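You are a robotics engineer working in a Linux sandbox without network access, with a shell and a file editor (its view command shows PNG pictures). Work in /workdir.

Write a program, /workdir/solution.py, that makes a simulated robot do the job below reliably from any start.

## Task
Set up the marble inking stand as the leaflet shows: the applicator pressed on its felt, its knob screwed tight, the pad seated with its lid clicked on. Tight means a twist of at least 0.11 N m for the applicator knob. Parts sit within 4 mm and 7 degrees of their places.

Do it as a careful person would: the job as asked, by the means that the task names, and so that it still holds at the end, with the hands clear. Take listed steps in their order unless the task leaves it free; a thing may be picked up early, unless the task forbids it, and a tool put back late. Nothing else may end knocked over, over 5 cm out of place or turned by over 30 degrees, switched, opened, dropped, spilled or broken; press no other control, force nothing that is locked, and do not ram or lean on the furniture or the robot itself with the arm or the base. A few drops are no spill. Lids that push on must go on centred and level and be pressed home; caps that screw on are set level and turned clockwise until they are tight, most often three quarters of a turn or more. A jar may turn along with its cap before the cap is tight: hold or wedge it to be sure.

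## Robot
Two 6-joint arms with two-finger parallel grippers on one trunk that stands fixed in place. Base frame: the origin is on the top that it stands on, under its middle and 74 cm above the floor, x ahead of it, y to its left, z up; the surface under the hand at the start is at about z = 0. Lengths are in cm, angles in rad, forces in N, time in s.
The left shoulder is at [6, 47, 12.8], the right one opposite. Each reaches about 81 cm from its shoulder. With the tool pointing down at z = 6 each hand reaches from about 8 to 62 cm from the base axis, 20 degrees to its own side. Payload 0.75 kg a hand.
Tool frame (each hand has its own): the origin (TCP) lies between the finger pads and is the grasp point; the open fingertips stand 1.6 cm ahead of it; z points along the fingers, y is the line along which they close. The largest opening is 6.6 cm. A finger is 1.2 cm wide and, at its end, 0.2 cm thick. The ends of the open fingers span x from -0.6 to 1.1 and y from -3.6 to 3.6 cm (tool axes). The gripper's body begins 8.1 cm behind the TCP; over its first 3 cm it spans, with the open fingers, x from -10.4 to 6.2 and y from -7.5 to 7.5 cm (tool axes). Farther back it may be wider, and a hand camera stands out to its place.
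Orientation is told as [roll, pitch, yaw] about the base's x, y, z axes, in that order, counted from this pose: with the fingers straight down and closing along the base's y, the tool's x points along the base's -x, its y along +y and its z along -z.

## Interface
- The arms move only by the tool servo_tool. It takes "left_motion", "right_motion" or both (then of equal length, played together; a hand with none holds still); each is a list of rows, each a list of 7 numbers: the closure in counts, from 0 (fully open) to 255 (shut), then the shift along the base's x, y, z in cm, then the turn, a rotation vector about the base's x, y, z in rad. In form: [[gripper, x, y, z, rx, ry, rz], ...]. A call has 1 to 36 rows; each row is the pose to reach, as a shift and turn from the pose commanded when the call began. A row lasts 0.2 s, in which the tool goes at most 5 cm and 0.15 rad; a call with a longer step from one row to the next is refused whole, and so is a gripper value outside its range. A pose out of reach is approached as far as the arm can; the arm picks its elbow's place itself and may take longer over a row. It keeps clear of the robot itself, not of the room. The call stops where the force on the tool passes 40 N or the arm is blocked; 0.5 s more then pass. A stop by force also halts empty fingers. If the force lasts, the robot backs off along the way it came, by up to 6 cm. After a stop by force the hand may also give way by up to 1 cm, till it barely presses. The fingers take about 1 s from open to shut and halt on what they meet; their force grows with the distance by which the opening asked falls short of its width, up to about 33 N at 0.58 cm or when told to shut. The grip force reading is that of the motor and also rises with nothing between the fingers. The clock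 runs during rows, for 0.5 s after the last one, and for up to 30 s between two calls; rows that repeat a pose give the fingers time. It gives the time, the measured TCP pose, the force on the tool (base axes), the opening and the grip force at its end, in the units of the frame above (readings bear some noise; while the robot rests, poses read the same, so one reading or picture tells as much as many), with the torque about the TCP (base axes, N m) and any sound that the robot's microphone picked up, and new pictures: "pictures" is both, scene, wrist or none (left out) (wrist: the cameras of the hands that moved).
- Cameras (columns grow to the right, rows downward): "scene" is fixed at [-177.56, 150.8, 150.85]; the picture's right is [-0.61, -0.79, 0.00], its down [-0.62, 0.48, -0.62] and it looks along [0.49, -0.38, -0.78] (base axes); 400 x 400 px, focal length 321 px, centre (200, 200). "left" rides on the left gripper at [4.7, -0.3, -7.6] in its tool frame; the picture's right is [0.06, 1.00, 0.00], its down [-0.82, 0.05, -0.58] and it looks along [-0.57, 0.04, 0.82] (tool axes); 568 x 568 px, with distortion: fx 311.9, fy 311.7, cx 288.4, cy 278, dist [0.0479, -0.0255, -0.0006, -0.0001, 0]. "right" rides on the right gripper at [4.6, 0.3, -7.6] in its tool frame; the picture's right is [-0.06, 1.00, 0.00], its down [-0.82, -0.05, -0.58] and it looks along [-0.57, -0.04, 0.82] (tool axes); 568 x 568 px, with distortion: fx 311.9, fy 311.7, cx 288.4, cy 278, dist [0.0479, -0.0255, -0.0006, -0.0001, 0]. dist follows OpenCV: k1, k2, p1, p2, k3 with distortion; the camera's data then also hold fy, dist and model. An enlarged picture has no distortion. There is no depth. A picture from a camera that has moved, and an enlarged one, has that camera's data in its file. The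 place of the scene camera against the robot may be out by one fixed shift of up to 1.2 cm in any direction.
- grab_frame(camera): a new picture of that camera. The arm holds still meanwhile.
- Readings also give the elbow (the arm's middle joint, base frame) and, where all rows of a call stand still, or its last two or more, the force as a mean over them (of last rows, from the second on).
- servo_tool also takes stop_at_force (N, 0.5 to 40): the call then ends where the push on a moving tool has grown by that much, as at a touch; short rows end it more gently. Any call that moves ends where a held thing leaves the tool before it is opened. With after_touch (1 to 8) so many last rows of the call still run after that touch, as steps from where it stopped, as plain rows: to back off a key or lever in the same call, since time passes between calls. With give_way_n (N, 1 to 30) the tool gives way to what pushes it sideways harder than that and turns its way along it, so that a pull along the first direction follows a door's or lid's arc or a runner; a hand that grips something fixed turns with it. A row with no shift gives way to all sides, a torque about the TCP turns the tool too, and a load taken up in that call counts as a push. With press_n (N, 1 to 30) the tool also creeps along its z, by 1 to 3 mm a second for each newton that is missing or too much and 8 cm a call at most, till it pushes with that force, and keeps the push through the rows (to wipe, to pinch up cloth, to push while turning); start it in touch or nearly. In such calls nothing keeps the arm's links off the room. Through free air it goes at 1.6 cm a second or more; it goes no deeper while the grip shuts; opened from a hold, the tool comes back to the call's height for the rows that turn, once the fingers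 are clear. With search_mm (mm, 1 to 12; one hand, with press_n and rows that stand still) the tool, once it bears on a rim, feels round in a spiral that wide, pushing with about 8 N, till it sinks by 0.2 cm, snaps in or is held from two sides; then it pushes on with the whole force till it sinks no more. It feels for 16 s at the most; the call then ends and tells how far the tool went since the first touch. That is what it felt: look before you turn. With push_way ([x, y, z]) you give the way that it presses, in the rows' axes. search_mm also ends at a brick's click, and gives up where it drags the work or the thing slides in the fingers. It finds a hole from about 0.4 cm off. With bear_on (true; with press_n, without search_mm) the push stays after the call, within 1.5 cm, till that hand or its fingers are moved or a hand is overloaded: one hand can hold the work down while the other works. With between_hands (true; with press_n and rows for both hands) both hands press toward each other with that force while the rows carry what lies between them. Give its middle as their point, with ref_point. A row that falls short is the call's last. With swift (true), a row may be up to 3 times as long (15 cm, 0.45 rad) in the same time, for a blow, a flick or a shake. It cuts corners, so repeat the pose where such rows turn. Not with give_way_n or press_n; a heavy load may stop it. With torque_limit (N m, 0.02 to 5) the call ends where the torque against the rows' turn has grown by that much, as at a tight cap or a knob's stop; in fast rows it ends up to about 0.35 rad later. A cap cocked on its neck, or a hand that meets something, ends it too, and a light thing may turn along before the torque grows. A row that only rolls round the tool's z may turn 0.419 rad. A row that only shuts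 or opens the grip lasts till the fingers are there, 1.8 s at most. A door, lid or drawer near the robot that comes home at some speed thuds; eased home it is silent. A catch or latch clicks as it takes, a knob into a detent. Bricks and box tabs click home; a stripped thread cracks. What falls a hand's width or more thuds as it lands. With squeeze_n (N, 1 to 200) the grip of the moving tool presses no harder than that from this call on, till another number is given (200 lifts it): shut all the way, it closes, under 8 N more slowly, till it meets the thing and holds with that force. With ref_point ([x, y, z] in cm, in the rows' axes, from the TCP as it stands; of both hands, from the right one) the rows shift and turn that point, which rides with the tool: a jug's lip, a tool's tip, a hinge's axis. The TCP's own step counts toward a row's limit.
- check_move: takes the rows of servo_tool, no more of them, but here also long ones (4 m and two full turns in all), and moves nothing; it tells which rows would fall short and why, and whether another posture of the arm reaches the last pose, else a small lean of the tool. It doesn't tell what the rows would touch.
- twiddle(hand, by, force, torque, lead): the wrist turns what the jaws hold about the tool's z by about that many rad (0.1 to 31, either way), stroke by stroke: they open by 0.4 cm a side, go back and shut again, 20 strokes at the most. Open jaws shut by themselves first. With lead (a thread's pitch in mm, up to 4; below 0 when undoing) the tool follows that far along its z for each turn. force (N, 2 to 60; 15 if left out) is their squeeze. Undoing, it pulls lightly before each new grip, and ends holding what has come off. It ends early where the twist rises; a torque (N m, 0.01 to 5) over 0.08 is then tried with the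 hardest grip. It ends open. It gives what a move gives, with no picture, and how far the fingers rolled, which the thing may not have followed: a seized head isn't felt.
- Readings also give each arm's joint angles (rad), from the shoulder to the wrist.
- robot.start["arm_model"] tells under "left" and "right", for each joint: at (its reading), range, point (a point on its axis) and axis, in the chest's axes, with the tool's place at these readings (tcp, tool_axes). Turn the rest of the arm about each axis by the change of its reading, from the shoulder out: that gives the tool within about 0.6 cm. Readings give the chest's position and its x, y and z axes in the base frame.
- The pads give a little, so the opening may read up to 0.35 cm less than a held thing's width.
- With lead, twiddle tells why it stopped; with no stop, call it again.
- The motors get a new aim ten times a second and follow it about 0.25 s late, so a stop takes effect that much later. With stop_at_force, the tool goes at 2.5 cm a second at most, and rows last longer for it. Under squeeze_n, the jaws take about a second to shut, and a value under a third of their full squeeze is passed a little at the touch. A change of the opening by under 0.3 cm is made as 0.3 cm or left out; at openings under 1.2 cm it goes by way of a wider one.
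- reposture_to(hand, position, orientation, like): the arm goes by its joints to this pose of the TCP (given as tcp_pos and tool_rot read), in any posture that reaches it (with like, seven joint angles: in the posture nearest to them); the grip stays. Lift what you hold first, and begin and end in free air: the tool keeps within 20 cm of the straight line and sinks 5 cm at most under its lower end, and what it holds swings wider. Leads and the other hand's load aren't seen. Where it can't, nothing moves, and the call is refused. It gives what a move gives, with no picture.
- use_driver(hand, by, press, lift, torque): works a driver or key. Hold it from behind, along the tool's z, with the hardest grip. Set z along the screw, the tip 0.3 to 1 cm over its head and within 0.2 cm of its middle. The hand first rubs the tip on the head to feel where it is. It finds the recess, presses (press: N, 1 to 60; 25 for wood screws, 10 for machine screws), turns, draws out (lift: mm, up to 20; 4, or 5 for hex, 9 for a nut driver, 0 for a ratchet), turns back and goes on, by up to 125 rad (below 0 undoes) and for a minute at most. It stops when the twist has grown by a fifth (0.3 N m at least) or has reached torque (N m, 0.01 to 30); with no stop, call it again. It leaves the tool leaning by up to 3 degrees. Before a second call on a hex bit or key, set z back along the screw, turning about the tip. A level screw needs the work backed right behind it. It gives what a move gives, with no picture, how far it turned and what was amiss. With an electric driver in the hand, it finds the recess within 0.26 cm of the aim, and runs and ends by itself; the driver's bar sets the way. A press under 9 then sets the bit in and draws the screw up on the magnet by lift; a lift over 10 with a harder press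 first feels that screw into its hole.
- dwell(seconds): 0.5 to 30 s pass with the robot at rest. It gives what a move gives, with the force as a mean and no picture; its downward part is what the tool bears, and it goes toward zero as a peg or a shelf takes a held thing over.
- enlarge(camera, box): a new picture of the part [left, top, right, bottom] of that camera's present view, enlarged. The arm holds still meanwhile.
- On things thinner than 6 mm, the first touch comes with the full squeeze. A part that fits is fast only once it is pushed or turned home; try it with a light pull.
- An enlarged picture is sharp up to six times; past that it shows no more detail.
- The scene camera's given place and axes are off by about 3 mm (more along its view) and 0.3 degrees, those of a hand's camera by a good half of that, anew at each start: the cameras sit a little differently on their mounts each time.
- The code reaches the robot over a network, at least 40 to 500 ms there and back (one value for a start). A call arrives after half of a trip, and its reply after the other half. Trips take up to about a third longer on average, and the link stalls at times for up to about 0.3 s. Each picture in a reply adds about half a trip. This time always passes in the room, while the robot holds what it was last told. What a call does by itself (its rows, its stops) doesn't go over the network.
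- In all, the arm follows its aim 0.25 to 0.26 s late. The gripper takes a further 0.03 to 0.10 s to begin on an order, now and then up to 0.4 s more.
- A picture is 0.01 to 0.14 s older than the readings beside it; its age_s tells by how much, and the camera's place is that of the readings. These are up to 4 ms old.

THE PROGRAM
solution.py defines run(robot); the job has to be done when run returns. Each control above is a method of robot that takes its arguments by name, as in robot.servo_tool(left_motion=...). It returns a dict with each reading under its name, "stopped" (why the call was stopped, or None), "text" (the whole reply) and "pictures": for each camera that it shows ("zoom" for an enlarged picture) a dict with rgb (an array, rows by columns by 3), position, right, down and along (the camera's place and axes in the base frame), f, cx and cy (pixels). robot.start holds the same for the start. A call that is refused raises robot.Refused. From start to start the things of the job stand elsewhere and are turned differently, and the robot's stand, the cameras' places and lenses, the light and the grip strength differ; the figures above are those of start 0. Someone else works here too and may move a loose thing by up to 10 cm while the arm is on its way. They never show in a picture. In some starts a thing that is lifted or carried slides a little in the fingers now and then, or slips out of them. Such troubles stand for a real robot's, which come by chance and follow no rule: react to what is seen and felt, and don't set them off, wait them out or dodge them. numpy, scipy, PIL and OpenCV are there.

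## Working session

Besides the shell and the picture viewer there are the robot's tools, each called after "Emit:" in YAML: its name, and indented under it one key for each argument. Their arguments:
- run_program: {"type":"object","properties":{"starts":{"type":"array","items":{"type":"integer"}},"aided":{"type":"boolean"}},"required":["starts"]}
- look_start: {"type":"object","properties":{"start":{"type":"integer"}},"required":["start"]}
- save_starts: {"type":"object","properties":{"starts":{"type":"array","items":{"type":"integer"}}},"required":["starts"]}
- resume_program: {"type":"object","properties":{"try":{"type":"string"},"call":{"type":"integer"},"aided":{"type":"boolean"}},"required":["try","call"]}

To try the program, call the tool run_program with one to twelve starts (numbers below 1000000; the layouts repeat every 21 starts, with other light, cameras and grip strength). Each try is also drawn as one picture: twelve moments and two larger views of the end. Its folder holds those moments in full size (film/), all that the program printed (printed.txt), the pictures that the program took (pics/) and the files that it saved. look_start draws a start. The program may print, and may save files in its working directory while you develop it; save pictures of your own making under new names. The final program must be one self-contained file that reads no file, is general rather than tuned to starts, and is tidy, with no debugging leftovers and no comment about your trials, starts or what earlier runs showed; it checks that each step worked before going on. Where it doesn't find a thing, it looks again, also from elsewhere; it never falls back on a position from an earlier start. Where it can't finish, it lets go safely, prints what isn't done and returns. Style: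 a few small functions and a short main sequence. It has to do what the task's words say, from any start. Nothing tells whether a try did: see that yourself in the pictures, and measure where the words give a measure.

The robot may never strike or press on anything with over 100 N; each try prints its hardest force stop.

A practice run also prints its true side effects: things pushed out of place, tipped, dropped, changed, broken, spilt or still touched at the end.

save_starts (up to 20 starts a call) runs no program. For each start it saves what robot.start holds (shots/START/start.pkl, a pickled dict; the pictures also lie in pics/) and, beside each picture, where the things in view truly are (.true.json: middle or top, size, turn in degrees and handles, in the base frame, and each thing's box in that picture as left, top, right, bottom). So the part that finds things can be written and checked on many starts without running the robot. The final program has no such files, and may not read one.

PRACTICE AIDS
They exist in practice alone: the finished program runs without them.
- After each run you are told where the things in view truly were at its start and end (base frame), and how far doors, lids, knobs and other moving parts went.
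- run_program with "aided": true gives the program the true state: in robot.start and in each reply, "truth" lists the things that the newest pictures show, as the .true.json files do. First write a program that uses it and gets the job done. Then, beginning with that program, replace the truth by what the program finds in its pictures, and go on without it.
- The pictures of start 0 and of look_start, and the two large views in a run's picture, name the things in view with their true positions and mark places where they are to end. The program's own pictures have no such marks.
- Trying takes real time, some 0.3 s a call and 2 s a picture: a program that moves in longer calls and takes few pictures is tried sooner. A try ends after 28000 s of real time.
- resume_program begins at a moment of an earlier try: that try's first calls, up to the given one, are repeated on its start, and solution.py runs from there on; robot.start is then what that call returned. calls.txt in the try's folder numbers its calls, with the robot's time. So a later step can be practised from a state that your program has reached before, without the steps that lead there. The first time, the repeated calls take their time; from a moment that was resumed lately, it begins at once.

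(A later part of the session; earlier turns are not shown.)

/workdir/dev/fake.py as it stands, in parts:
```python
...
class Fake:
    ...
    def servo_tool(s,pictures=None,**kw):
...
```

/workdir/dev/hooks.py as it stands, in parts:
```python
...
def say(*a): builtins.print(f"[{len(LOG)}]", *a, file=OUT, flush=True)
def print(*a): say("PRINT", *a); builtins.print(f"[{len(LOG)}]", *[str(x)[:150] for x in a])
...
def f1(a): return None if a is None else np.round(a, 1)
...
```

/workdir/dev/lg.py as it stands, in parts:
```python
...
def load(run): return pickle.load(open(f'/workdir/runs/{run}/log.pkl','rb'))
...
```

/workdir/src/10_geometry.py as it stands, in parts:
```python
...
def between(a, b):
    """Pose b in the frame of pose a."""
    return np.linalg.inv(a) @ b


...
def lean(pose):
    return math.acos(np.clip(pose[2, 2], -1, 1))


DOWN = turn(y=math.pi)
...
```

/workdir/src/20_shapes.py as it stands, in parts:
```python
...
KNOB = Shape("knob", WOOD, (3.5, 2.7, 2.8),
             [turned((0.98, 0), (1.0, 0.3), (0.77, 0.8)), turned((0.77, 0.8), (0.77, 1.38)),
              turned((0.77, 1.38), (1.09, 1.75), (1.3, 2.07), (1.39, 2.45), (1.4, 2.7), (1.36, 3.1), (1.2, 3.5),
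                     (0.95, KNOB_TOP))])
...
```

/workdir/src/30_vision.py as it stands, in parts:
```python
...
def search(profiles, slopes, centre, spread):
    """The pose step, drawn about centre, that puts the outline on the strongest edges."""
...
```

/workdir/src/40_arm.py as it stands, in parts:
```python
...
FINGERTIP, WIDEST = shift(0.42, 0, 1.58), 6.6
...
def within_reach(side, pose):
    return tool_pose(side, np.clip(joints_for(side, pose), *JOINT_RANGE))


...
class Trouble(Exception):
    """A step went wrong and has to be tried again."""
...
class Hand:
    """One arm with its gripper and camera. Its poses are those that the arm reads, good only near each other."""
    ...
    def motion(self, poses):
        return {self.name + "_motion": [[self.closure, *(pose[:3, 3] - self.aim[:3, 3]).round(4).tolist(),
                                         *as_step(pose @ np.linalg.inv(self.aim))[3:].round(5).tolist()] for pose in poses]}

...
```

Emit:
run_program:
  starts: [2,8,10,11,12,13,14,15]
  aided: true

```text
start 2: the program ran to its end; ended at 795 s after 340 calls; force stops 0; side effects: none; picture: runs/031_start2/film.png
truly, at the start (base frame, cm): marble inking stand middle [20.0, -4.1, 1.1], turned -148.0 degrees; applicator block middle [25.6, 15.3, 2.1], turned 161.0 degrees; small solvent pad middle [5.2, -27.0, 1.8], turned -19.0 degrees; solvent pad lid middle [19.3, -19.3, 1.5], turned -29.0 degrees; inking leaflet middle [48.9, -6.0, 13.3], turned -110.0 degrees; applicator parts board middle [15.9, 25.7, 0.8], turned -86.0 degrees; solvent pad board middle [15.6, -25.8, 0.4], turned -94.0 degrees; blank tag carton middle [67.0, 48.0, 3.0], turned -98.0 degrees
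truly, at the end (base frame, cm): marble inking stand middle [19.7, -3.7, 1.1], turned -146.0 degrees; white blending felt middle [23.7, -1.0, 1.6], turned -148.0 degrees; applicator block middle [23.7, -1.1, 3.2], turned 32.0 degrees; small solvent pad middle [16.8, -5.8, 2.6], turned -146.0 degrees; applicator knob middle [23.7, -1.1, 5.7], turned 179.0 degrees; solvent pad lid middle [16.8, -5.8, 3.5], turned -146.0 degrees; solvent pad board middle [15.6, -25.8, 0.4], turned -94.0 degrees; applicator parts board middle [15.9, 25.7, 0.8], turned -86.0 degrees; inking leaflet middle [48.9, -6.0, 13.3], turned -110.0 degrees
[340] The inking stand is set up.

start 8: the program ran to its end; ended at 664 s after 298 calls; force stops 0; side effects: none; picture: runs/031_start8/film.png
truly, at the start (base frame, cm): marble inking stand middle [18.8, 4.7, 1.1], turned -14.0 degrees; craft foil roll middle [68.0, -53.0, 7.5], turned 90.0 degrees; applicator parts board middle [13.2, 26.1, 0.8], turned -78.0 degrees; solvent pad board middle [18.1, -19.1, 0.4], turned -59.0 degrees; blank tag carton middle [67.0, 48.0, 3.0], turned -98.0 degrees
truly, at the end (base frame, cm): marble inking stand middle [18.8, 4.7, 1.1], turned -14.0 degrees; applicator block middle [14.3, 5.8, 3.2], turned -16.0 degrees; applicator knob middle [14.3, 5.8, 5.7], turned -39.0 degrees; solvent pad lid middle [22.3, 3.8, 3.5], turned 166.0 degrees; solvent pad board middle [18.1, -19.1, 0.4], turned -59.0 degrees; applicator parts board middle [13.2, 26.1, 0.8], turned -78.0 degrees; inking leaflet middle [47.4, 1.0, 13.3], turned -100.0 degrees
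[298] The inking stand is set up.

start 10: the program ran to its end; ended at 750 s after 303 calls; force stops 0; side effects: none; picture: runs/031_start10/film.png
truly, at the start (base frame, cm): marble inking stand middle [19.9, 3.0, 1.1], turned -143.0 degrees; applicator block middle [6.6, 23.8, 1.9], turned 46.0 degrees; small solvent pad middle [4.5, -15.2, 1.6], turned -167.0 degrees; solvent pad lid middle [21.8, -21.7, 1.5], turned -145.0 degrees; craft foil roll middle [68.0, -53.0, 7.5], turned 90.0 degrees; applicator parts board middle [18.3, 25.1, 0.8], turned -89.0 degrees; solvent pad board middle [14.8, -27.1, 0.4], turned -104.0 degrees; inking leaflet middle [47.0, -8.8, 13.3], turned -106.0 degrees; blank tag carton middle [67.0, 48.0, 3.0], turned -98.0 degrees
truly, at the end (base frame, cm): marble inking stand middle [20.0, 3.0, 1.1], turned -143.0 degrees; applicator block middle [23.7, 5.8, 3.2], turned 35.0 degrees; applicator knob middle [23.7, 5.8, 5.7], turned 136.0 degrees; solvent pad lid middle [17.1, 0.9, 3.5], turned -143.0 degrees; applicator parts board middle [18.3, 25.1, 0.8], turned -89.0 degrees; solvent pad board middle [14.8, -27.1, 0.4], turned -104.0 degrees; inking leaflet middle [47.0, -8.8, 13.3], turned -106.0 degrees
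[303] The inking stand is set up.

start 11: the program ran to its end; ended at 793 s after 357 calls; force stops 0; side effects: none; picture: runs/031_start11/film.png
truly, at the start (base frame, cm): marble inking stand middle [18.8, 0.4, 1.1], turned 41.0 degrees; applicator block middle [2.6, 22.4, 1.5], turned -76.0 degrees; small solvent pad middle [13.7, -24.1, 2.0], turned 113.0 degrees; solvent pad lid middle [27.7, -20.6, 0.7], turned -25.0 degrees; craft foil roll middle [68.0, -53.0, 7.5], turned 90.0 degrees; applicator parts board middle [16.6, 22.3, 0.8], turned -85.0 degrees; solvent pad board middle [10.4, -24.9, 0.4], turned -86.0 degrees; inking leaflet middle [45.2, -5.4, 13.3], turned -94.0 degrees
truly, at the end (base frame, cm): marble inking stand middle [18.8, 0.4, 1.1], turned 41.0 degrees; applicator block middle [15.2, -2.7, 3.2], turned 39.0 degrees; applicator knob middle [15.2, -2.7, 5.7], turned -92.0 degrees; solvent pad lid middle [21.5, 2.8, 3.5], turned 41.0 degrees; applicator parts board middle [16.6, 22.3, 0.8], turned -85.0 degrees; solvent pad board middle [10.4, -24.9, 0.4], turned -86.0 degrees; inking leaflet middle [45.2, -5.4, 13.3], turned -94.0 degrees
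[357] The inking stand is set up.

start 12: the program ran to its end; ended at 770 s after 327 calls; force stops 0; side effects: none; picture: runs/031_start12/film.png
truly, at the start (base frame, cm): marble inking stand middle [16.8, -2.8, 1.1], turned -90.0 degrees; applicator block middle [22.9, 12.6, 1.5], turned -151.0 degrees; small solvent pad middle [21.9, -20.2, 1.2], turned 151.0 degrees; solvent pad lid middle [-3.3, -21.9, 1.5], turned -19.0 degrees; craft foil roll middle [63.0, -58.0, 7.5], turned 90.0 degrees; blank tag carton middle [62.0, 43.0, 3.0], turned -98.0 degrees; inking leaflet middle [43.5, -4.7, 13.3], turned -99.0 degrees
truly, at the end (base frame, cm): marble inking stand middle [16.9, -2.8, 1.1], turned -90.0 degrees; applicator block middle [16.9, 1.9, 3.2], turned -92.0 degrees; small solvent pad middle [16.8, -6.4, 2.6], turned 89.0 degrees; applicator knob middle [16.9, 1.9, 5.7], turned -138.0 degrees; solvent pad lid middle [16.8, -6.4, 3.5], turned -91.0 degrees; applicator parts board middle [7.8, 19.9, 0.8], turned -95.0 degrees; solvent pad board middle [4.3, -26.6, 0.4], turned -92.0 degrees; inking leaflet middle [43.5, -4.7, 13.3], turned -99.0 degrees
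[81] block: the block has moved
[327] The inking stand is set up.

start 13: the program ran to its end; ended at 745 s after 285 calls; force stops 0; side effects: none; picture: runs/031_start13/film.png
truly, at the start (base frame, cm): marble inking stand middle [20.8, 3.2, 1.1], turned -145.0 degrees; applicator block middle [27.8, 26.3, 2.3], turned -62.0 degrees; small solvent pad middle [2.0, -28.2, 2.0], turned -117.0 degrees; solvent pad lid middle [20.6, -15.8, 1.2], turned -178.0 degrees; craft foil roll middle [68.0, -53.0, 7.5], turned 90.0 degrees; applicator parts board middle [19.4, 24.7, 0.8], turned -87.0 degrees; solvent pad board middle [9.4, -23.7, 0.4], turned -112.0 degrees
truly, at the end (base frame, cm): marble inking stand middle [20.8, 3.2, 1.1], turned -145.0 degrees; applicator block middle [24.7, 5.9, 3.2], turned -147.0 degrees; applicator knob middle [24.7, 5.9, 5.7], turned -134.0 degrees; solvent pad lid middle [17.9, 1.2, 3.5], turned -145.0 degrees; applicator parts board middle [19.4, 24.7, 0.8], turned -87.0 degrees; solvent pad board middle [9.4, -23.7, 0.4], turned -112.0 degrees; inking leaflet middle [48.4, 5.7, 13.3], turned -108.0 degrees
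[285] The inking stand is set up.

start 14: the program ran to its end; ended at 742 s after 337 calls; force stops 0; side effects: none; picture: runs/031_start14/film.png
truly, at the start (base frame, cm): marble inking stand middle [20.2, -1.1, 1.1], turned 3.0 degrees; applicator block middle [21.2, 17.3, 2.3], turned -122.0 degrees; solvent pad lid middle [2.1, -18.8, 1.1], turned 116.0 degrees; craft foil roll middle [68.0, -53.0, 7.5], turned 90.0 degrees; solvent pad board middle [13.6, -23.8, 0.4], turned -100.0 degrees; applicator parts board middle [14.8, 25.4, 0.8], turned -86.0 degrees; blank tag carton middle [67.0, 48.0, 3.0], turned -98.0 degrees
truly, at the end (base frame, cm): marble inking stand middle [20.2, -0.4, 1.1], turned 0.0 degrees; applicator block middle [15.5, -0.5, 3.2], turned -2.0 degrees; applicator knob middle [15.5, -0.5, 5.7], turned 17.0 degrees; solvent pad lid middle [23.8, -0.4, 3.5], turned -180.0 degrees; applicator parts board middle [14.8, 25.4, 0.8], turned -86.0 degrees; solvent pad board middle [13.6, -23.8, 0.4], turned -100.0 degrees; inking leaflet middle [49.2, 11.6, 13.3], turned -93.0 degrees
[38] felt: the left arm was stopped: stopped in row 6 (left hand): the held thing left the tool; the commanded pose is now the measured one
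[337] The inking stand is set up.

start 15: the program ran to its end; ended at 1001 s after 413 calls; force stops 0; side effects: none; picture: runs/031_start15/film.png
truly, at the start (base frame, cm): marble inking stand middle [23.7, 0.4, 1.1], turned 84.0 degrees; applicator block middle [2.3, 22.2, 1.9], turned -17.0 degrees; small solvent pad middle [21.0, -26.0, 2.0], turned 179.0 degrees; applicator knob middle [18.3, 33.1, 2.2], turned 138.0 degrees; solvent pad lid middle [23.9, -17.4, 1.3], turned -176.0 degrees; craft foil roll middle [68.0, -53.0, 7.5], turned 90.0 degrees; applicator parts board middle [15.1, 24.2, 0.8], turned -111.0 degrees; inking leaflet middle [46.2, 7.5, 13.3], turned -87.0 degrees; solvent pad board middle [14.3, -24.7, 0.4], turned -112.0 degrees
truly, at the end (base frame, cm): marble inking stand middle [23.3, 1.5, 1.1], turned 83.0 degrees; applicator block middle [22.8, -3.1, 3.2], turned 83.0 degrees; small solvent pad middle [23.9, 5.1, 2.6], turned 83.0 degrees; applicator knob middle [22.8, -3.1, 5.7], turned -88.0 degrees; solvent pad lid middle [23.9, 5.1, 3.5], turned -97.0 degrees; solvent pad board middle [14.2, -24.8, 0.4], turned -112.0 degrees; applicator parts board middle [15.1, 24.2, 0.8], turned -111.0 degrees; inking leaflet middle [46.2, 7.5, 13.3], turned -87.0 degrees
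[101] block: the block has moved
[313] pad: the right arm was stopped: stopped in row 7 (right hand): the held thing left the tool; the commanded pose is now the measured one
[413] The inking stand is set up.
```

```bash
cd /workdir; cat > dev/summ.py <<'E'
"""summ.py RUNPREFIX: one line per run"""
import sys,glob,re
for d in sorted(glob.glob(f'/workdir/runs/{sys.argv[1]}*')):
    L=open(d+'/out.txt').read().split('\n'); n=0; out=[]; tw=[]; fz=0; sus=[]
    for l in L:
        if ' line_up ' in l: n+=1
        if ' insert ' in l: out.append(f'{n}'); n=0
        if 'INSPECT' in l:
            if n: out.append(f'{n}'); n=0
            out.append(l.split()[2][0]+('' if 'True' in l else '!')+re.search(r'su (\S+)/',l)[1][1:])
        if ' twist ' in l: tw.append(l.split()[2])
        if ' stroke ' in l: fz=max(fz,abs(float(re.search(r'Fz (\S+)',l)[1])))
        if ' seize ' in l: sus.append(l.split()[2][0]+l.split()[3][0].upper()+l.split()[5]+('' if float(l.split()[9])<6 else f'(F{l.split()[9]})'))
    print(d.split('/')[-1],' '.join(out),'|',' '.join(sus),'| tw',tw[-2:],'strokes',sum(' stroke ' in l for l in L),'Fz',fz,'room',min([float(l.split()[2]) for l in L if 'ROOM' in l],default=''),'REACH'*any('REACH' in l for l in L),[l for l in L if 'real time' in l][0].split('] ')[1])
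E
python3 dev/summ.py 031
```

```text
031_start10 3 f.00 10 b.85 3 b.89 3 p.82 2 l.95 | fL3 kL46 bL13 kL5 pR2 lR2(F9.0) | tw ['0.104', '0.19'] strokes 9 Fz 10.8 room   real time 258 cpu 18 robot 749.5
031_start11 4 f.00 2 b.90 2 b.98 2 p.84 4 l.00 | fL1 kL35 bL2(F6.2) kR1(F6.4) pR3 lR8(F8.4) | tw ['0.148', '0.187'] strokes 8 Fz 10.4 room   real time 273 cpu 17 robot 792.9
031_start12 2 f.00 4 b.90 4 b.96 4 p.73 4 l.98 | fL9 kL28 bL10 bL5(F6.1) kR4(F7.4) pR3 lR5 | tw ['0.184', '0.2'] strokes 9 Fz 11.9 room   real time 264 cpu 20 robot 770.3
031_start13 3 f.00 4 b.94 3 b.89 3 p.78 2 l.00 | fL1 kL32 bL1 kL3 pR8 lR6 | tw ['0.025', '0.19'] strokes 9 Fz 10.6 room   real time 248 cpu 17 robot 745.0
031_start14 1 f.00 f.00 3 b.91 4 b.96 3 p.88 2 l.85 | fL4 kL8 kL28 bL5 kL7 pR2 lR6 | tw ['0.191', '0.207'] strokes 9 Fz 10.9 room   real time 263 cpu 18 robot 742.0
031_start15 8 f.00 2 2 b.88 8 b.99 7 p!.73 9 p.87 4 l.00 | fL2 kL37 bL11 bL1(F6.0) kR3 pR1 pL11 lR11(F6.4) | tw ['0.026', '0.241'] strokes 9 Fz 9.3 room -1.3  real time 354 cpu 28 robot 1001.2
031_start2 3 f.00 3 b.88 3 2 b.85 4 p.74 2 l.94 | fL3 kL5 kL28 bL10(F6.5) kR3 pR13 lR1(F6.1) | tw ['0.182', '0.212'] strokes 9 Fz 10.6 room -0.3  real time 281 cpu 19 robot 795.0
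031_start8 2 f.99 3 b.87 2 b.91 3 p.87 2 l.85 | fL0 kL35 bL2 kL4 pR1(F6.7) lR7(F7.2) | tw ['0.21', '0.228'] strokes 9 Fz 11.5 room   real time 236 cpu 19 robot 663.5
```

```bash
cd /workdir; awk -F'[][]' '$2>=296 && $2<=380' runs/031_start15/out.txt | grep -v "ROOM" | cut -c1-165; awk -F'[][]' '$2>=28 && $2<=50' runs/031_start14/out.txt | cut -c1-165
```

```text
[298]    line_up [  4.8  -1.2 -17.7  -0.2  -2.1   0.2] st 0.97/0.24 est [-4.8  1.2  6.3] true [-3.9  0.9  7.  -1.   3. ] Fz 0.3
[300]    line_up [ 0.8  0.1 -1.1 -0.1 -0.3  0.2] st 0.97/0.28 est [-0.8 -0.1  7.9] true [-0.8  0.3  9.  -1.   2. ] Fz 1.2
[302]    line_up [-1.7 -0.5  2.   0.1  0.2  0. ] st 0.92/0.24 est [ 1.7  0.5 11. ] true [ 2.2  0.7 12.  -1.   1. ] Fz 1.8
[304]    line_up [ 1.6 -0.5 -2.8 -0.1 -0.4  0.1] st 0.97/0.27 est [-1.6  0.5  6.2] true [-0.8  0.3  2.  -1.   2. ] Fz 1.5
[306]    line_up [-0.8 -0.4  2.3  0.1  0.   0.2] st 0.94/0.24 est [ 0.8  0.4 11.3] true [ 1.2  0.5  7.  -1.   2. ] Fz 1.6
[308]    line_up [ 1.7 -0.6 -2.6 -0.1 -0.3  0.2] st 0.97/0.27 est [-1.7  0.6  6.4] true [-0.8  0.3  2.  -1.   2. ] Fz 0.7
[310]    hold pad [-1.1  0.  -4.7 -0.2  3.4 -0. ] su 0.89/0.92 w 5.08 tips [-2.9 -0.1 11.8]
[312]    line_up [-0.5 -0.4 -3.   0.5 -0.7  0.1] st 0.97/0.30 est [ 0.5  0.4 21. ] true [ 0.2  0.4 21.   0.   3. ] Fz 0.1
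[313]   HEARD None STOP stopped in row 7 (right hand): the held thing left the tool; the commanded pose is now the measured one
[313] PRINT pad: the right arm was stopped: stopped in row 7 (right hand): the held thing left the tool; the commanded pose is now the measured one
[320] stand left [23.9  1.6  0.1 -0.  -0.   1.5] 0.69/0.95
[320] INSPECT pad False [0.  1.  1.4] tilt 10.8 su 0.73/0.99 true [-0.6  7.4  4.   2.   9. ]
[322]   locate pad 4 [23.5  5.1  1.6] lean 6 su 0.75/1.00 [([23.0, 5.1, 3.0], 9)]
[322]   locate pad 13 [23.2  2.4  0.4] lean 23 su 0.51/1.00 [([23.0, 5.1, 3.0], 9)]
[322]   locate pad 13 [23.5  5.1  1.6] lean 6 su 0.75/1.00 [([23.0, 5.1, 3.0], 9)]
[322]   LOCATED pad (array([23.5,  5.1,  1.6]), 6) ([23.0, 5.1, 3.0], 9)
[326]    take pad moved [ 4.3  0.5  7.3  3.9 -5.6 -0.8] su 0.79/1.00 at [-3.  -7.8 83.4]
[329]    take pad moved [-4.4  2.4 -7.4  1.3  5.3  0.6] su 0.80/1.00 at [-6.6 -5.5 65.6]
[331]    take pad moved [-0.8  1.3  0.1 -0.4 -0.6 -0.4] su 0.79/1.00 at [-1.2 -1.6 32.6]
[333]    take pad moved [-0.3 -0.   0.   0.1  1.1  0.1] su 0.81/1.00 at [-1.2 -0.3 29.7]
[337]   seize pad left lean 11 w 5.08 Fz 1.9 [ 5.   1.  11.6]
[339]    hold pad [ 0.4 -0.2  0.1 -0.4 -1.   0. ] su 0.76/0.93 w 5.08 tips [ 4.8  0.2 11.4]
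[342]    hold pad [ 1.  -0.1 -1.4  0.1 -3.   0.3] su 0.95/0.93 w 5.08 tips [ 4.4  0.1 12.7]
[344]    line_up [ 1.   2.9  3.4 -0.3 -0.2  0.2] st 0.96/0.33 est [ 1.   2.9 27.4] true [ 1.   2.5 28.   0.   2. ] Fz 1.8
[346]    line_up [ 0.6  0.7  1.3 -0.2 -0.1  0.2] st 0.94/0.24 est [ 0.6  0.7 10.3] true [ 0.2  0.4 10.   0.   2. ] Fz 2.5
[348]    line_up [-1.5 -1.9  0.4 -0.2 -0.  -0.4] st 0.95/0.33 est [-1.5 -1.9  9.4] true [-1.5 -1.8 10.  -1.   2. ] Fz 4.0
[350]    line_up [1.2 0.5 0.2 0.1 0.  0.1] st 0.95/0.24 est [1.2 0.5 9.2] true [1.2 0.5 9.  0.  2. ] Fz 3.2
[352]    line_up [ 1.   0.3 -0.7  0.1 -0.   0.1] st 0.95/0.24 est [1.  0.3 8.3] true [1.2 0.5 8.  0.  2. ] Fz 1.9
[354]    line_up [ 0.4  0.8 -0.3  0.   0.  -0.2] st 0.95/0.24 est [0.4 0.8 8.7] true [ 0.2  0.4  9.  -1.   2. ] Fz 2.8
[358]    line_up [-0.2 -0.9  0.3 -0.1  0.2 -0.4] st 0.96/0.34 est [-0.2 -0.9 24.3] true [-0.7 -0.7 24.  -1.   2. ] Fz 2.7
[360]    line_up [ 0.6  0.9  0.7 -0.   0.1  0.1] st 0.95/0.24 est [0.6 0.9 9.7] true [ 0.2  0.4 10.   0.   2. ] Fz 3.1
[362]    line_up [ 0.2 -0.2 -0.9 -0.  -0.3  0.1] st 0.95/0.24 est [ 0.2 -0.2  8.1] true [ 0.3 -0.6  8.   0.   2. ] Fz 1.7
[364]    insert [-0.4 -0.6 -0.6 -0.1 -0.1  0.2] st 0.92/0.24 est [-0.4 -0.6 -0.6] true [-0.7 -0.7 -1.   0.   0. ] Fz 8.3
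[370] INSPECT pad True [ 0.7 -0.1  1.4] tilt 2.9 su 0.87/1.00 true [-0.7 -0.7  0.   0.   0. ]
[373]   locate lid 4 [ 24.4 -18.1   0.6] lean 11 su 0.83/1.00 [([23.9, -17.4, 1.3], 9)]
[373]   LOCATED lid (array([ 24.4, -18.1,   0.6]), 11) ([23.9, -17.4, 1.3], 9)
[377]    take lid moved [-2.1 -2.   3.4 -0.   1.6 -0. ] su 0.98/1.00 at [ 1.5 -2.5 97.1]
[380]    take lid moved [ 1.5 -1.3 -0.8 -0.3 -0.7  0.2] su 0.97/1.00 at [-2.5 -1.9 59.9]
[29]    take felt moved [ 0.   0.  -0.   0.1 -0.1  0.1] su 1.00/1.00 at [ 0.7  0.4 23. ]
[32]   seize felt left lean 4 w 3.34 Fz -0.2 [ 5.8 -1.1 -1.8]
[34]    hold felt [ 0.1  0.  -3.8 -0.1 -1.9 -0. ] su 0.81/0.76 w 3.34 tips [ 5.8 -0.   1.8]
[37]    line_up [-3.9 -7.5 -5.3 -1.3 -0.   0.6] st 0.98/0.56 est [ 3.9  7.5 18.7] true [ 3.3  7.3 19.   0.   2. ] Fz 3.2
[38]   HEARD None STOP stopped in row 6 (left hand): the held thing left the tool; the commanded pose is now the measured one
[38] PRINT felt: the left arm was stopped: stopped in row 6 (left hand): the held thing left the tool; the commanded pose is now the measured one
[45] stand right [19.8 -1.9  0.2 -0.   0.   0. ] 1.00/0.96
[45] INSPECT felt True [-2.1  1.8 -3.4] tilt 2.3 su 1.00/1.00 true [-1.   1.5  0.   1.   0. ]
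[46] INSPECT felt True [-2.1  1.8 -3.4] tilt 2.2 su 1.00/1.00 true [-1.   1.5  0.   1.   0. ]
[49]   locate knob 4 [21.8 28.5  1.2] lean 86 su 0.95/1.00 [([20.6, 27.0, 2.2], 90)]
[49]   LOCATED knob (array([21.8, 28.5,  1.2]), 86) ([20.6, 27.0, 2.2], 90)
```

```bash
cd /workdir; cat dev/build.py; cat > dev/inject.py <<'E'


# ---------------------------------------------------------------- DEV: fault injection (drop each part once)
INJECT = {}
_follow2 = Hand.follow
def _inject_follow(self, poses, **options):
    if not INJECT:
        r = np.random.default_rng(int(self.robot.start["pictures"]["scene"]["rgb"].sum()) + SALT)
        INJECT.update({name: int(r.integers(3, top)) for name, top in TOPS.items()})
        say("INJECT", INJECT)
    if self.load and self.closure == 255 and not options and self.holds:
        key = self.load.name + ("_top" if self.load is KNOB and lean(self.grasp @ DOWN) < 0.05 else "")
        if key in INJECT and INJECT[key] >= 0:
            k = INJECT[key]; INJECT[key] -= len(poses)
            if k < len(poses):
                if k: _follow2(self, poses[:k])
                rows = self.motion([within_reach(self.side, p) for p in poses[k:k + 3]])
                for row in rows[self.name + "_motion"]: row[0] = round(255 * (1 - min((self.width + 0.7) / WIDEST, 1)))
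                self.reading = self.robot.servo_tool(**rows, pictures="none"); self.aim = self.pose
                self.reading = self.robot.servo_tool(**self.motion([self.aim]), pictures="none")
                say("DROPPED", key, "in", [f.name for f in traceback.extract_stack(limit=5)[:4] if f.name != "wrapped"], "at", f1(between(self.stand, self.pose @ self.held)[:3, 3]))
                raise Trouble("injected drop")
    _follow2(self, poses, **options)
Hand.follow = _inject_follow
WATCHDOG = 1300
E
```

```text
"""build.py [final | dev | path/to/experiment.py]"""
import sys, glob
mode = sys.argv[1] if len(sys.argv) > 1 else 'dev'
text = ''.join(open(f).read() for f in sorted(glob.glob('/workdir/src/*.py')))
if mode.endswith('.py'): text += '\n\n' + open(mode).read()
if mode != 'final': text += open('/workdir/dev/hooks.py').read()
compile(text, 'solution.py', 'exec')
open('/workdir/solution.py', 'w').write(text)
```

```bash
cd /workdir; cat > dev/build.py <<'E'
"""build.py [final | dev | inject SALT part[:rows]... | path/to/experiment.py]"""
import sys, glob
mode = sys.argv[1] if len(sys.argv) > 1 else 'dev'
text = ''.join(open(f).read() for f in sorted(glob.glob('/workdir/src/*.py')))
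if mode.endswith('.py'): text += '\n\n' + open(mode).read()
if mode != 'final': text += open('/workdir/dev/hooks.py').read()
if mode == 'inject':
    tops = {a.split(':')[0]: int((a + ':70').split(':')[1]) for a in sys.argv[3:]}
    text += f'\nSALT, TOPS = {sys.argv[2]}, {tops}\n' + open('/workdir/dev/inject.py').read()
compile(text, 'solution.py', 'exec')
open('/workdir/solution.py', 'w').write(text)
E
python3 dev/build.py inject 1 felt knob block knob_top pad lid
```

```text
(no output)
```

Emit:
run_program:
  starts: [4,7,16,17,18,19,22,26]
  aided: true

```text
start 4: the program ran to its end; ended at 1119 s after 476 calls; force stops 0; side effects: none; picture: runs/032_start4/film.png
truly, at the start (base frame, cm): marble inking stand middle [19.7, 0.9, 1.1], turned 19.0 degrees; applicator block middle [20.6, 23.4, 2.3], turned -117.0 degrees; small solvent pad middle [13.1, -25.6, 2.0], turned 65.0 degrees; applicator knob middle [18.5, 40.3, 1.3], turned -152.0 degrees; solvent pad lid middle [20.9, -14.5, 1.1], turned -31.0 degrees; craft foil roll middle [68.0, -53.0, 7.5], turned 90.0 degrees; applicator parts board middle [11.8, 23.8, 0.8], turned -70.0 degrees; inking leaflet middle [47.3, 8.5, 13.3], turned -72.0 degrees; solvent pad board middle [12.5, -26.7, 0.4], turned -97.0 degrees
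truly, at the end (base frame, cm): marble inking stand middle [19.6, 1.5, 1.1], turned 16.0 degrees; white blending felt middle [15.1, 0.3, 1.6], turned 15.0 degrees; applicator block middle [15.1, 0.1, 3.2], turned -166.0 degrees; small solvent pad middle [23.1, 2.4, 2.6], turned -164.0 degrees; solvent pad lid middle [23.1, 2.4, 3.5], turned 16.0 degrees; solvent pad board middle [12.5, -26.7, 0.4], turned -97.0 degrees; applicator parts board middle [11.8, 23.8, 0.8], turned -70.0 degrees; inking leaflet middle [47.4, 8.4, 13.3], turned -72.0 degrees
[58] knob: injected drop
[67] knob: the knob is not to be found
[124] block: the block has moved
[149] block: injected drop
[220] knob: injected drop
[229] knob: the knob is not to be found
[395] pad: injected drop
[447] lid: injected drop
[476] The inking stand is set up.

start 7: the program ran to its end; ended at 745 s after 313 calls; force stops 0; side effects: none; picture: runs/032_start7/film.png
truly, at the start (base frame, cm): marble inking stand middle [17.5, -3.1, 1.1], turned -19.0 degrees; applicator block middle [26.7, 14.5, 1.5], turned -61.0 degrees; small solvent pad middle [19.1, -16.5, 2.0], turned -138.0 degrees; solvent pad lid middle [28.5, -25.0, 1.4], turned -152.0 degrees; craft foil roll middle [68.0, -53.0, 7.5], turned 90.0 degrees; solvent pad board middle [18.9, -23.7, 0.4], turned -97.0 degrees; applicator parts board middle [15.0, 26.5, 0.8], turned -90.0 degrees
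truly, at the end (base frame, cm): marble inking stand middle [17.5, -2.8, 1.1], turned -20.0 degrees; white blending felt middle [13.1, -1.2, 1.6], turned -20.0 degrees; applicator block middle [13.0, -1.2, 3.2], turned 160.0 degrees; small solvent pad middle [19.1, -16.5, 2.0], turned -138.0 degrees; applicator knob middle [18.9, 3.3, 1.9], turned 87.0 degrees; solvent pad lid middle [28.5, -25.0, 1.4], turned -152.0 degrees; solvent pad board middle [18.9, -23.7, 0.4], turned -97.0 degrees; applicator parts board middle [14.8, 26.8, 0.8], turned -90.0 degrees; inking leaflet middle [45.7, 0.5, 13.3], turned -86.0 degrees
[32] felt: injected drop
[53] felt: the felt has moved
[105] knob: injected drop
[137] block: injected drop
[195] knob: the knob has moved
[212] knob: the knob has moved
[226] knob: the knob has moved
[240] knob: the knob has moved
[257] knob: the knob has moved
[274] knob: the knob has moved
[285] knob: the knob is not to be found
[311] knob: the knob has moved
[313] Not done: the knob screwed tight, the pad seated in the large pocket, the lid clicked on

start 16: the program ran to its end; ended at 1201 s after 460 calls; force stops 0; side effects: none; picture: runs/032_start16/film.png
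truly, at the start (base frame, cm): marble inking stand middle [22.3, -1.0, 1.1], turned 42.0 degrees; small solvent pad middle [2.4, -28.2, 1.2], turned -9.0 degrees; solvent pad lid middle [27.0, -19.0, 1.5], turned 28.0 degrees; inking leaflet middle [48.4, -4.6, 13.3], turned -79.0 degrees; solvent pad board middle [18.4, -23.9, 0.4], turned -96.0 degrees; applicator parts board middle [10.5, 25.9, 0.8], turned -96.0 degrees; blank tag carton middle [67.0, 48.0, 3.0], turned -98.0 degrees
truly, at the end (base frame, cm): marble inking stand middle [22.1, -0.5, 1.1], turned 40.0 degrees; applicator block middle [18.4, -3.5, 3.2], turned 40.0 degrees; small solvent pad middle [2.4, -28.2, 1.2], turned -9.0 degrees; applicator knob middle [4.6, 3.8, 1.4], turned -143.0 degrees; solvent pad lid middle [27.0, -19.0, 1.5], turned 28.0 degrees; solvent pad board middle [18.4, -23.9, 0.4], turned -96.0 degrees; applicator parts board middle [10.7, 25.9, 0.8], turned -96.0 degrees; inking leaflet middle [48.4, -4.6, 13.3], turned -79.0 degrees
[33] felt: injected drop
[61] felt: the fingers missed
[126] knob: injected drop
[200] block: injected drop
[300] knob: injected drop
[309] knob: the knob is not to be found
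[326] knob: the knob is not to be found
[345] knob: the knob is not to be found
[404] knob: the knob is not to be found
[423] knob: the knob is not to be found
[441] knob: the knob is not to be found
[458] knob: the knob is not to be found
[460] Not done: the knob screwed tight, the pad seated in the large pocket, the lid clicked on

start 17: the program ran to its end; ended at 1335 s after 545 calls; force stops 0; side effects: none; picture: runs/032_start17/film.png
truly, at the start (base frame, cm): marble inking stand middle [18.3, -0.7, 1.1], turned -120.0 degrees; small solvent pad middle [3.9, -19.1, 1.7], turned 17.0 degrees; applicator knob middle [19.4, 27.2, 2.2], turned 121.0 degrees; solvent pad lid middle [20.6, -24.3, 1.5], turned -103.0 degrees; craft foil roll middle [68.0, -53.0, 7.5], turned 90.0 degrees; applicator parts board middle [15.0, 26.5, 0.8], turned -90.0 degrees; solvent pad board middle [14.4, -23.6, 0.4], turned -97.0 degrees; blank tag carton middle [67.0, 48.0, 3.0], turned -98.0 degrees
truly, at the end (base frame, cm): marble inking stand middle [18.0, -0.4, 1.1], turned -119.0 degrees; applicator block middle [20.2, 3.7, 3.2], turned 59.0 degrees; applicator knob middle [20.2, 3.7, 5.7], turned 136.0 degrees; solvent pad lid middle [16.2, -3.6, 3.5], turned 61.0 degrees; applicator parts board middle [15.0, 26.5, 0.8], turned -90.0 degrees; solvent pad board middle [14.4, -23.6, 0.4], turned -97.0 degrees; inking leaflet middle [47.2, -2.7, 13.3], turned -76.0 degrees
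[34] felt: injected drop
[89] knob: injected drop
[187] block: injected drop
[252] knob: injected drop
[393] pad: injected drop
[478] lid: injected drop
[545] The inking stand is set up.

start 18: the program ran to its end; ended at 1268 s after 609 calls; force stops 0; side effects: none; picture: runs/032_start18/film.png
truly, at the start (base frame, cm): marble inking stand middle [18.8, 0.0, 1.1], turned 41.0 degrees; applicator block middle [1.5, 26.0, 1.5], turned 71.0 degrees; small solvent pad middle [10.6, -19.6, 2.0], turned 18.0 degrees; applicator parts board middle [18.7, 26.4, 0.8], turned -92.0 degrees; craft foil roll middle [68.0, -53.0, 7.5], turned 90.0 degrees; solvent pad board middle [17.8, -24.8, 0.4], turned -62.0 degrees; blank tag carton middle [67.0, 48.0, 3.0], turned -98.0 degrees
truly, at the end (base frame, cm): marble inking stand middle [18.5, 0.1, 1.1], turned 40.0 degrees; white blending felt middle [21.2, 2.5, 2.3], turned -93.0 degrees; applicator block middle [21.3, 2.4, 3.9], turned 87.0 degrees; small solvent pad middle [10.6, -19.6, 2.0], turned 18.0 degrees; applicator knob middle [21.3, 2.4, 7.0], turned 167.0 degrees; solvent pad lid middle [28.1, -15.6, 0.7], turned 131.0 degrees; applicator parts board middle [18.7, 26.4, 0.8], turned -92.0 degrees; solvent pad board middle [17.8, -24.8, 0.4], turned -62.0 degrees; inking leaflet middle [47.2, 2.2, 13.3], turned -92.0 degrees
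[33] felt: injected drop
[87] knob: injected drop
[117] block: injected drop
[195] knob: the knob has slipped in the fingers
[266] knob: injected drop
[355] knob: the fingers missed
[524] knob: the knob would not go in
[554] knob: the block has moved
[570] knob: the block has moved
[586] knob: the block has moved
[603] knob: the block has moved
[609] Not done: the knob screwed tight, the pad seated in the large pocket, the lid clicked on

start 19: the program ran to its end; ended at 1075 s after 505 calls; force stops 0; side effects: none; picture: runs/032_start19/film.png
truly, at the start (base frame, cm): marble inking stand middle [21.8, 2.6, 1.1], turned -115.0 degrees; applicator block middle [4.1, 13.4, 1.9], turned -58.0 degrees; small solvent pad middle [27.2, -13.6, 1.2], turned -119.0 degrees; applicator knob middle [15.9, 29.1, 2.2], turned -155.0 degrees; craft foil roll middle [68.0, -53.0, 7.5], turned 90.0 degrees; applicator parts board middle [13.5, 25.6, 0.8], turned -89.0 degrees; solvent pad board middle [15.2, -24.9, 0.4], turned -120.0 degrees; inking leaflet middle [47.0, 10.5, 13.3], turned -95.0 degrees
truly, at the end (base frame, cm): marble inking stand middle [21.8, 2.6, 1.1], turned -115.0 degrees; applicator block middle [23.8, 6.8, 3.2], turned 63.0 degrees; applicator knob middle [23.8, 6.8, 5.7], turned 114.0 degrees; solvent pad lid middle [20.2, -0.7, 3.5], turned 65.0 degrees; solvent pad board middle [15.2, -24.9, 0.4], turned -120.0 degrees; applicator parts board middle [13.7, 25.5, 0.8], turned -89.0 degrees; inking leaflet middle [47.0, 10.5, 13.3], turned -95.0 degrees
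[32] felt: injected drop
[87] knob: injected drop
[154] block: injected drop
[219] knob: injected drop
[391] pad: injected drop
[452] lid: injected drop
[505] The inking stand is set up.

start 22: the program ran to its end; ended at 913 s after 461 calls; force stops 0; side effects: none; picture: runs/032_start22/film.png
truly, at the start (base frame, cm): marble inking stand middle [21.2, 0.2, 1.1], turned -90.0 degrees; applicator block middle [2.0, 23.7, 1.5], turned -114.0 degrees; small solvent pad middle [5.1, -19.2, 1.9], turned 155.0 degrees; solvent pad lid middle [21.4, -22.0, 1.5], turned -151.0 degrees; craft foil roll middle [68.0, -53.0, 7.5], turned 90.0 degrees; applicator parts board middle [17.5, 21.0, 0.8], turned -89.0 degrees; solvent pad board middle [13.4, -27.0, 0.4], turned -98.0 degrees; inking leaflet middle [49.0, 1.3, 13.3], turned -96.0 degrees; blank tag carton middle [67.0, 48.0, 3.0], turned -98.0 degrees
truly, at the end (base frame, cm): marble inking stand middle [21.2, 0.2, 1.1], turned -90.0 degrees; applicator block middle [21.2, 4.9, 3.2], turned -92.0 degrees; small solvent pad middle [21.2, -3.4, 2.6], turned 90.0 degrees; applicator knob middle [21.2, 4.9, 5.7], turned 140.0 degrees; solvent pad lid middle [21.2, -3.4, 3.5], turned -90.0 degrees; solvent pad board middle [13.4, -27.0, 0.4], turned -98.0 degrees; applicator parts board middle [17.5, 21.0, 0.8], turned -89.0 degrees; inking leaflet middle [49.0, 1.3, 13.3], turned -96.0 degrees
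[31] felt: injected drop
[82] knob: injected drop
[138] block: injected drop
[199] knob: injected drop
[339] pad: injected drop
[364] pad: the pad does not sit in its place
[403] lid: injected drop
[461] The inking stand is set up.

start 26: the program ran to its end; ended at 1209 s after 519 calls; force stops 0; side effects: none; picture: runs/032_start26/film.png
truly, at the start (base frame, cm): marble inking stand middle [22.1, -2.0, 1.1], turned 158.0 degrees; applicator block middle [22.8, 31.4, 1.9], turned -44.0 degrees; small solvent pad middle [5.4, -14.9, 1.7], turned -62.0 degrees; craft foil roll middle [68.0, -53.0, 7.5], turned 90.0 degrees; inking leaflet middle [48.2, -12.8, 13.3], turned -80.0 degrees; applicator parts board middle [11.7, 26.6, 0.8], turned -79.0 degrees; solvent pad board middle [13.5, -24.4, 0.4], turned -110.0 degrees
truly, at the end (base frame, cm): marble inking stand middle [22.1, -2.1, 1.1], turned 157.0 degrees; applicator block middle [26.3, -3.9, 3.2], turned 156.0 degrees; small solvent pad middle [18.7, -0.8, 2.6], turned 157.0 degrees; applicator knob middle [26.3, -3.9, 5.7], turned -116.0 degrees; solvent pad lid middle [15.2, -10.0, 0.7], turned -27.0 degrees; solvent pad board middle [13.4, -24.4, 0.4], turned -110.0 degrees; applicator parts board middle [11.7, 26.7, 0.8], turned -79.0 degrees; inking leaflet middle [48.2, -12.8, 13.3], turned -80.0 degrees
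[32] felt: injected drop
[73] knob: the knob has moved
[101] knob: injected drop
[197] block: injected drop
[265] knob: injected drop
[380] pad: the stand is not where it was
[383] pad: injected drop
[439] lid: injected drop
[450] lid: the lid is not to be found
[468] lid: the lid has moved
[476] lid: the lid has moved
[482] lid: the lid is not to be found
[503] lid: the lid has moved
[511] lid: the lid has moved
[517] lid: the lid is not to be found
[519] Not done: the lid clicked on
```

```bash
cd /workdir; grep -h DROPPED runs/032*/out.txt | cut -c1-130 | sed "s/DROPPED //; s/'//g" | awk '{printf "%s;  ", $0; if (NR%2==0) print ""}' | cut -c1-220; awk -F'[][]' '$2>=95 && $2<=215' runs/032_start7/out.txt | grep -v "line_up\|ROOM"| cut -c1-165
```

```text
[33] felt in [fit_flat, insert, carry, move] at [-0.  18.5  6.7];  [126] knob in [stand_knob_up, turn_knob_up, set_down, swoop] at [-0.2 -2.  10.1];  
[200] block in [persist, fit_flat, insert, move] at [-4.7 -0.1  1.6];  [300] knob_top in [fit_knob, insert, line_up, swoop] at [-4.7  0.   8.2];  
[34] felt in [fit_flat, insert, carry, move] at [-11.   -7.4   5.2];  [89] knob in [turn_knob_up, set_down, carry, move] at [-2.4 -0.3 10. ];  
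[187] block in [fit_flat, insert, line_up, swoop] at [-4.9 -0.2  4.7];  [252] knob_top in [fit_knob, insert, carry, move] at [ 3.8 -0.7  3.9];  
[393] pad in [fit_flat, insert, line_up, swoop] at [ 3.6 -0.1  2.4];  [478] lid in [fit_flat, insert, line_up, swoop] at [3.8 0.2 8.9];  
[33] felt in [fit_flat, insert, carry, move] at [ 9.7 16.6  4.7];  [87] knob in [stand_knob_up, turn_knob_up, set_down, swoop] at [ 7.1  0.1 10.5];  
[117] block in [fit_flat, insert, carry, move] at [ 3.4 27.5  4.7];  [266] knob_top in [persist, fit_knob, lift, move] at [ 5.2 -0.3  2.6];  
[32] felt in [fit_flat, insert, carry, move] at [-12.1 -12.4   3.6];  [87] knob in [turn_knob_up, set_down, carry, move] at [-17.8 -17.5   4.4];  
[154] block in [fit_flat, insert, line_up, swoop] at [-4.9 -0.1  5.4];  [219] knob_top in [fit_knob, insert, carry, move] at [4.3 2.  4.9];  
[391] pad in [fit_flat, insert, carry, move] at [11.1  5.3  5.9];  [452] lid in [fit_flat, insert, carry, move] at [5.2 0.3 6.7];  
[31] felt in [fit_flat, insert, carry, move] at [-16.7  -7.2   4.6];  [82] knob in [turn_knob_up, set_down, carry, move] at [1.  3.1 5.6];  
[138] block in [fit_flat, insert, carry, move] at [-19.4 -14.5   4.1];  [199] knob_top in [fit_knob, insert, carry, move] at [5.2 0.3 5.2];  
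[339] pad in [fit_flat, insert, line_up, swoop] at [ 3.6 -0.1  2.2];  [403] lid in [fit_flat, insert, carry, move] at [10.7  0.5  6.3];  
[32] felt in [fit_flat, insert, carry, move] at [ 19.3 -14.1   3.2];  [101] knob in [turn_knob_up, set_down, carry, move] at [ 6.1 -4.3  5.9];  
[197] block in [fit_flat, insert, line_up, swoop] at [-4.6 -0.1  4.9];  [265] knob_top in [fit_knob, insert, line_up, swoop] at [-4.2 -0.   6.7];  
[383] pad in [persist, let_go, carry, move] at [4.  2.8 4.4];  [439] lid in [fit_flat, insert, carry, move] at [3.7 1.8 6.5];  
[58] knob in [turn_knob_up, set_down, carry, move] at [ 9.9 13.9  4.7];  [149] block in [fit_flat, insert, carry, move] at [-1.6  6.3  5. ];  
[220] knob_top in [fit_knob, insert, line_up, swoop] at [-4.6 -0.   7.7];  [395] pad in [fit_flat, insert, line_up, move] at [ 4.7 -0.4  6.1];  
[447] lid in [fit_flat, insert, line_up, swoop] at [ 3.5 -0.1  5.7];  [32] felt in [fit_flat, insert, carry, move] at [-6.3  3.9  4.6];  
[105] knob in [turn_knob_up, set_down, carry, move] at [5.3 4.9 5.7];  [137] block in [fit_flat, insert, carry, move] at [ 2.  13.4  4. ];  
[95]    take knob moved [-0.4 -0.4 -0.9 -0.4  0.8 -0. ] su 0.86/1.00 at [-23.    1.4  38.6]
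[97]    take knob moved [-0.9 -1.2 -0.1 -0.3  1.6  0. ] su 0.74/1.00 at [-22.1   1.4   9.2]
[99]   seize knob left lean 18 w 2.65 Fz 1.7 [ 7.7 -0.1 28.9]
[101]    hold knob [ 1.8  0.  -0.6  0.4 -0.5 -0. ] su 0.68/0.72 w 2.65 tips [ 6.2  0.2 29.4]
[105] DROPPED knob in ['turn_knob_up', 'set_down', 'carry', 'move'] at [5.3 4.9 5.7]
[105] PRINT knob: injected drop
[111] stand right [16.9 -2.4  0.2  0.   0.  -0.3] 1.00/0.91
[113]   locate knob 4 [19.   2.7  4.2] lean 6 su 0.35/1.00 [([18.9, 3.3, 1.9], 180)]
[113]   locate knob 13 [18.2  4.   0.8] lean 15 su 0.53/1.00 [([18.9, 3.3, 1.9], 180)]
[113]   locate knob 13 [18.2  4.   0.8] lean 15 su 0.53/1.00 [([18.9, 3.3, 1.9], 180)]
[115]   locate knob 4 [0.  0.  2.1] lean 0 su 0.00/0.00 [([18.9, 3.3, 1.9], 180)]
[115]   locate knob 13 [18.2  4.7  1.2] lean 76 su 0.71/1.00 [([18.9, 3.3, 1.9], 180)]
[115]   locate knob 13 [18.2  4.7  1.2] lean 76 su 0.71/1.00 [([18.9, 3.3, 1.9], 180)]
[117]   locate knob 4 [18.1  3.9  2.4] lean 4 su 0.60/1.00 [([18.9, 3.3, 1.9], 180)]
[117]   locate knob 13 [18.6  4.2  0.9] lean 7 su 0.60/1.00 [([18.9, 3.3, 1.9], 180)]
[117]   locate knob 13 [18.6  4.2  0.9] lean 7 su 0.60/1.00 [([18.9, 3.3, 1.9], 180)]
[117]   LOCATED knob (array([18.1,  3.9,  2.4]), 4) ([18.9, 3.3, 1.9], 180)
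[121]   locate block 4 [26.4 15.   0.2] lean 3 su 0.83/1.00 [([26.7, 14.5, 1.5], 0)]
[121]   LOCATED block (array([26.4, 15. ,  0.2]), 3) ([26.7, 14.5, 1.5], 0)
[125]    take block moved [-0.3 -1.3 -1.3  1.   0.1  0.1] su 0.77/1.00 at [  3.3   3.5 101.4]
[128]    take block moved [-1.2 -0.4 -1.9  1.3  0.6 -0.1] su 0.82/1.00 at [-1.   0.6 62.2]
[130]    take block moved [-1.  -0.9 -0.4  0.3 -0.2  0.3] su 0.80/1.00 at [ 0.8 -0.2 31.2]
[132]   seize block left lean 1 w 3.48 Fz 6.2 [4.9 0.1 8.1]
[134]    hold block [ 0.3 -0.  -0.4  0.3 -0.3  0.4] su 0.81/0.81 w 3.48 tips [4.6 0.1 8.5]
[137] DROPPED block in ['fit_flat', 'insert', 'carry', 'move'] at [ 2.  13.4  4. ]
[137] PRINT block: injected drop
[142] stand left [17.5 -2.6 -0.2  0.   0.  -0.4] 1.00/0.93
[144]   locate block 4 [26.1 11.6 -0. ] lean 2 su 0.84/1.00 [([26.2, 11.2, 1.5], 0)]
[146]   locate block 4 [26.  11.6  0.1] lean 2 su 0.85/1.00 [([26.2, 11.2, 1.5], 0)]
[146]   LOCATED block (array([26. , 11.6,  0.1]), 2) ([26.2, 11.2, 1.5], 0)
[150]    take block moved [ 1.8 -0.1 -0.4 -2.8  2.4  0.2] su 0.87/1.00 at [ 0.6 -1.7 98.7]
[153]    take block moved [ 0.3  0.5 -0.8  0.7 -0.6 -0.1] su 0.90/1.00 at [-0.5 -0.  60.9]
[155]    take block moved [ 0.4  1.  -0.   1.1 -0.7 -0.1] su 0.90/1.00 at [-0.3 -0.8 31.7]
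[157]   seize block left lean 1 w 3.48 Fz 6.7 [3.7 0.4 6.5]
[159]    hold block [ 0.2  0.   0.1  0.9 -0.4 -0.3] su 0.79/0.81 w 3.48 tips [3.6 0.1 6.4]
[171]    insert [-0.5 -0.1 -0.6  0.1  0.  -0.2] st 0.97/0.45 est [ 0.5  0.1 -0.6] true [-0.4 -0.5 -0.5  0.   0. ] Fz 6.8
[172]   press [-0.2, 9.4, 34.2] 
[184] INSPECT block True [-0.3 -0.7 -0.7] tilt 1.6 su 0.99/0.56 true [-0.8 -0.4 -0.5  0.   0. ]
[186]   locate knob 4 [19.1  3.1  0.3] lean 73 su 0.54/1.00 [([18.9, 3.3, 1.9], 180)]
[186]   locate knob 13 [18.5  4.6  3.6] lean 6 su 0.50/1.00 [([18.9, 3.3, 1.9], 180)]
[186]   locate knob 13 [19.   3.6  0.8] lean 5 su 0.48/1.00 [([18.9, 3.3, 1.9], 180)]
[188]   locate knob 4 [14.6 -0.8  2.7] lean 96 su 0.43/1.00 [([18.9, 3.3, 1.9], 180)]
[188]   locate knob 13 [19.1  3.8  0.8] lean 1 su 0.84/1.00 [([18.9, 3.3, 1.9], 180)]
[190]   locate knob 4 [19.   3.2  0.1] lean 57 su 0.71/1.00 [([18.9, 3.3, 1.9], 180)]
[190]   locate knob 13 [19.1  3.1  0.4] lean 80 su 0.54/1.00 [([18.9, 3.3, 1.9], 180)]
[190]   locate knob 13 [19.1  3.1  0.4] lean 80 su 0.54/1.00 [([18.9, 3.3, 1.9], 180)]
[190]   LOCATED knob (array([19. ,  3.2,  0.1]), 57) ([18.9, 3.3, 1.9], 180)
[195]    take knob moved [-2.6  5.   0.2  9.9  2.2  0.2] su 0.44/1.00 at [26.9  3.6 97.5]
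[195]   seize knob left lean 15 w 6.59 Fz 2.1 None
[195] PRINT knob: the knob has moved
[199] stand right [16.9 -2.   0.2  0.   0.  -0.3] 0.78/0.91
[199] INSPECT block True [ 0.4 -0.8  2.1] tilt 0.9 su 0.86/0.66 true [-0.8 -0.4 -0.5  0.   0. ]
[201]   locate knob 4 [18.2  4.1  2.2] lean 8 su 0.59/1.00 [([18.9, 3.3, 1.9], 180)]
[201]   locate knob 13 [18.2  4.1  2.2] lean 8 su 0.59/1.00 [([18.9, 3.3, 1.9], 180)]
[201]   locate knob 13 [18.2  4.1  2.2] lean 8 su 0.59/1.00 [([18.9, 3.3, 1.9], 180)]
[201]   LOCATED knob (array([18.2,  4.1,  2.2]), 8) ([18.9, 3.3, 1.9], 180)
[205]    take knob moved [ 0.9 -0.2 -2.6  2.3  9.   0. ] su 0.58/1.00 at [ -0.1   0.7 106.3]
[208]    take knob moved [  4.5  -0.5 -10.8  -0.1  -4.3   0. ] su 0.56/1.00 at [-1.1 -2.2 77.5]
[210]    take knob moved [-0.   5.9  6.2 -0.6 -1.3  0. ] su 0.50/1.00 at [-6.4  1.  34.3]
[212]    take knob moved [ 0.8 -7.1 -7.1 -0.4 -0.1  0. ] su 0.44/1.00 at [ 6.6 -2.6 45.9]
[212]   seize knob right lean 6 w 4.81 Fz 1.6 None
[212] PRINT knob: the knob has moved
```

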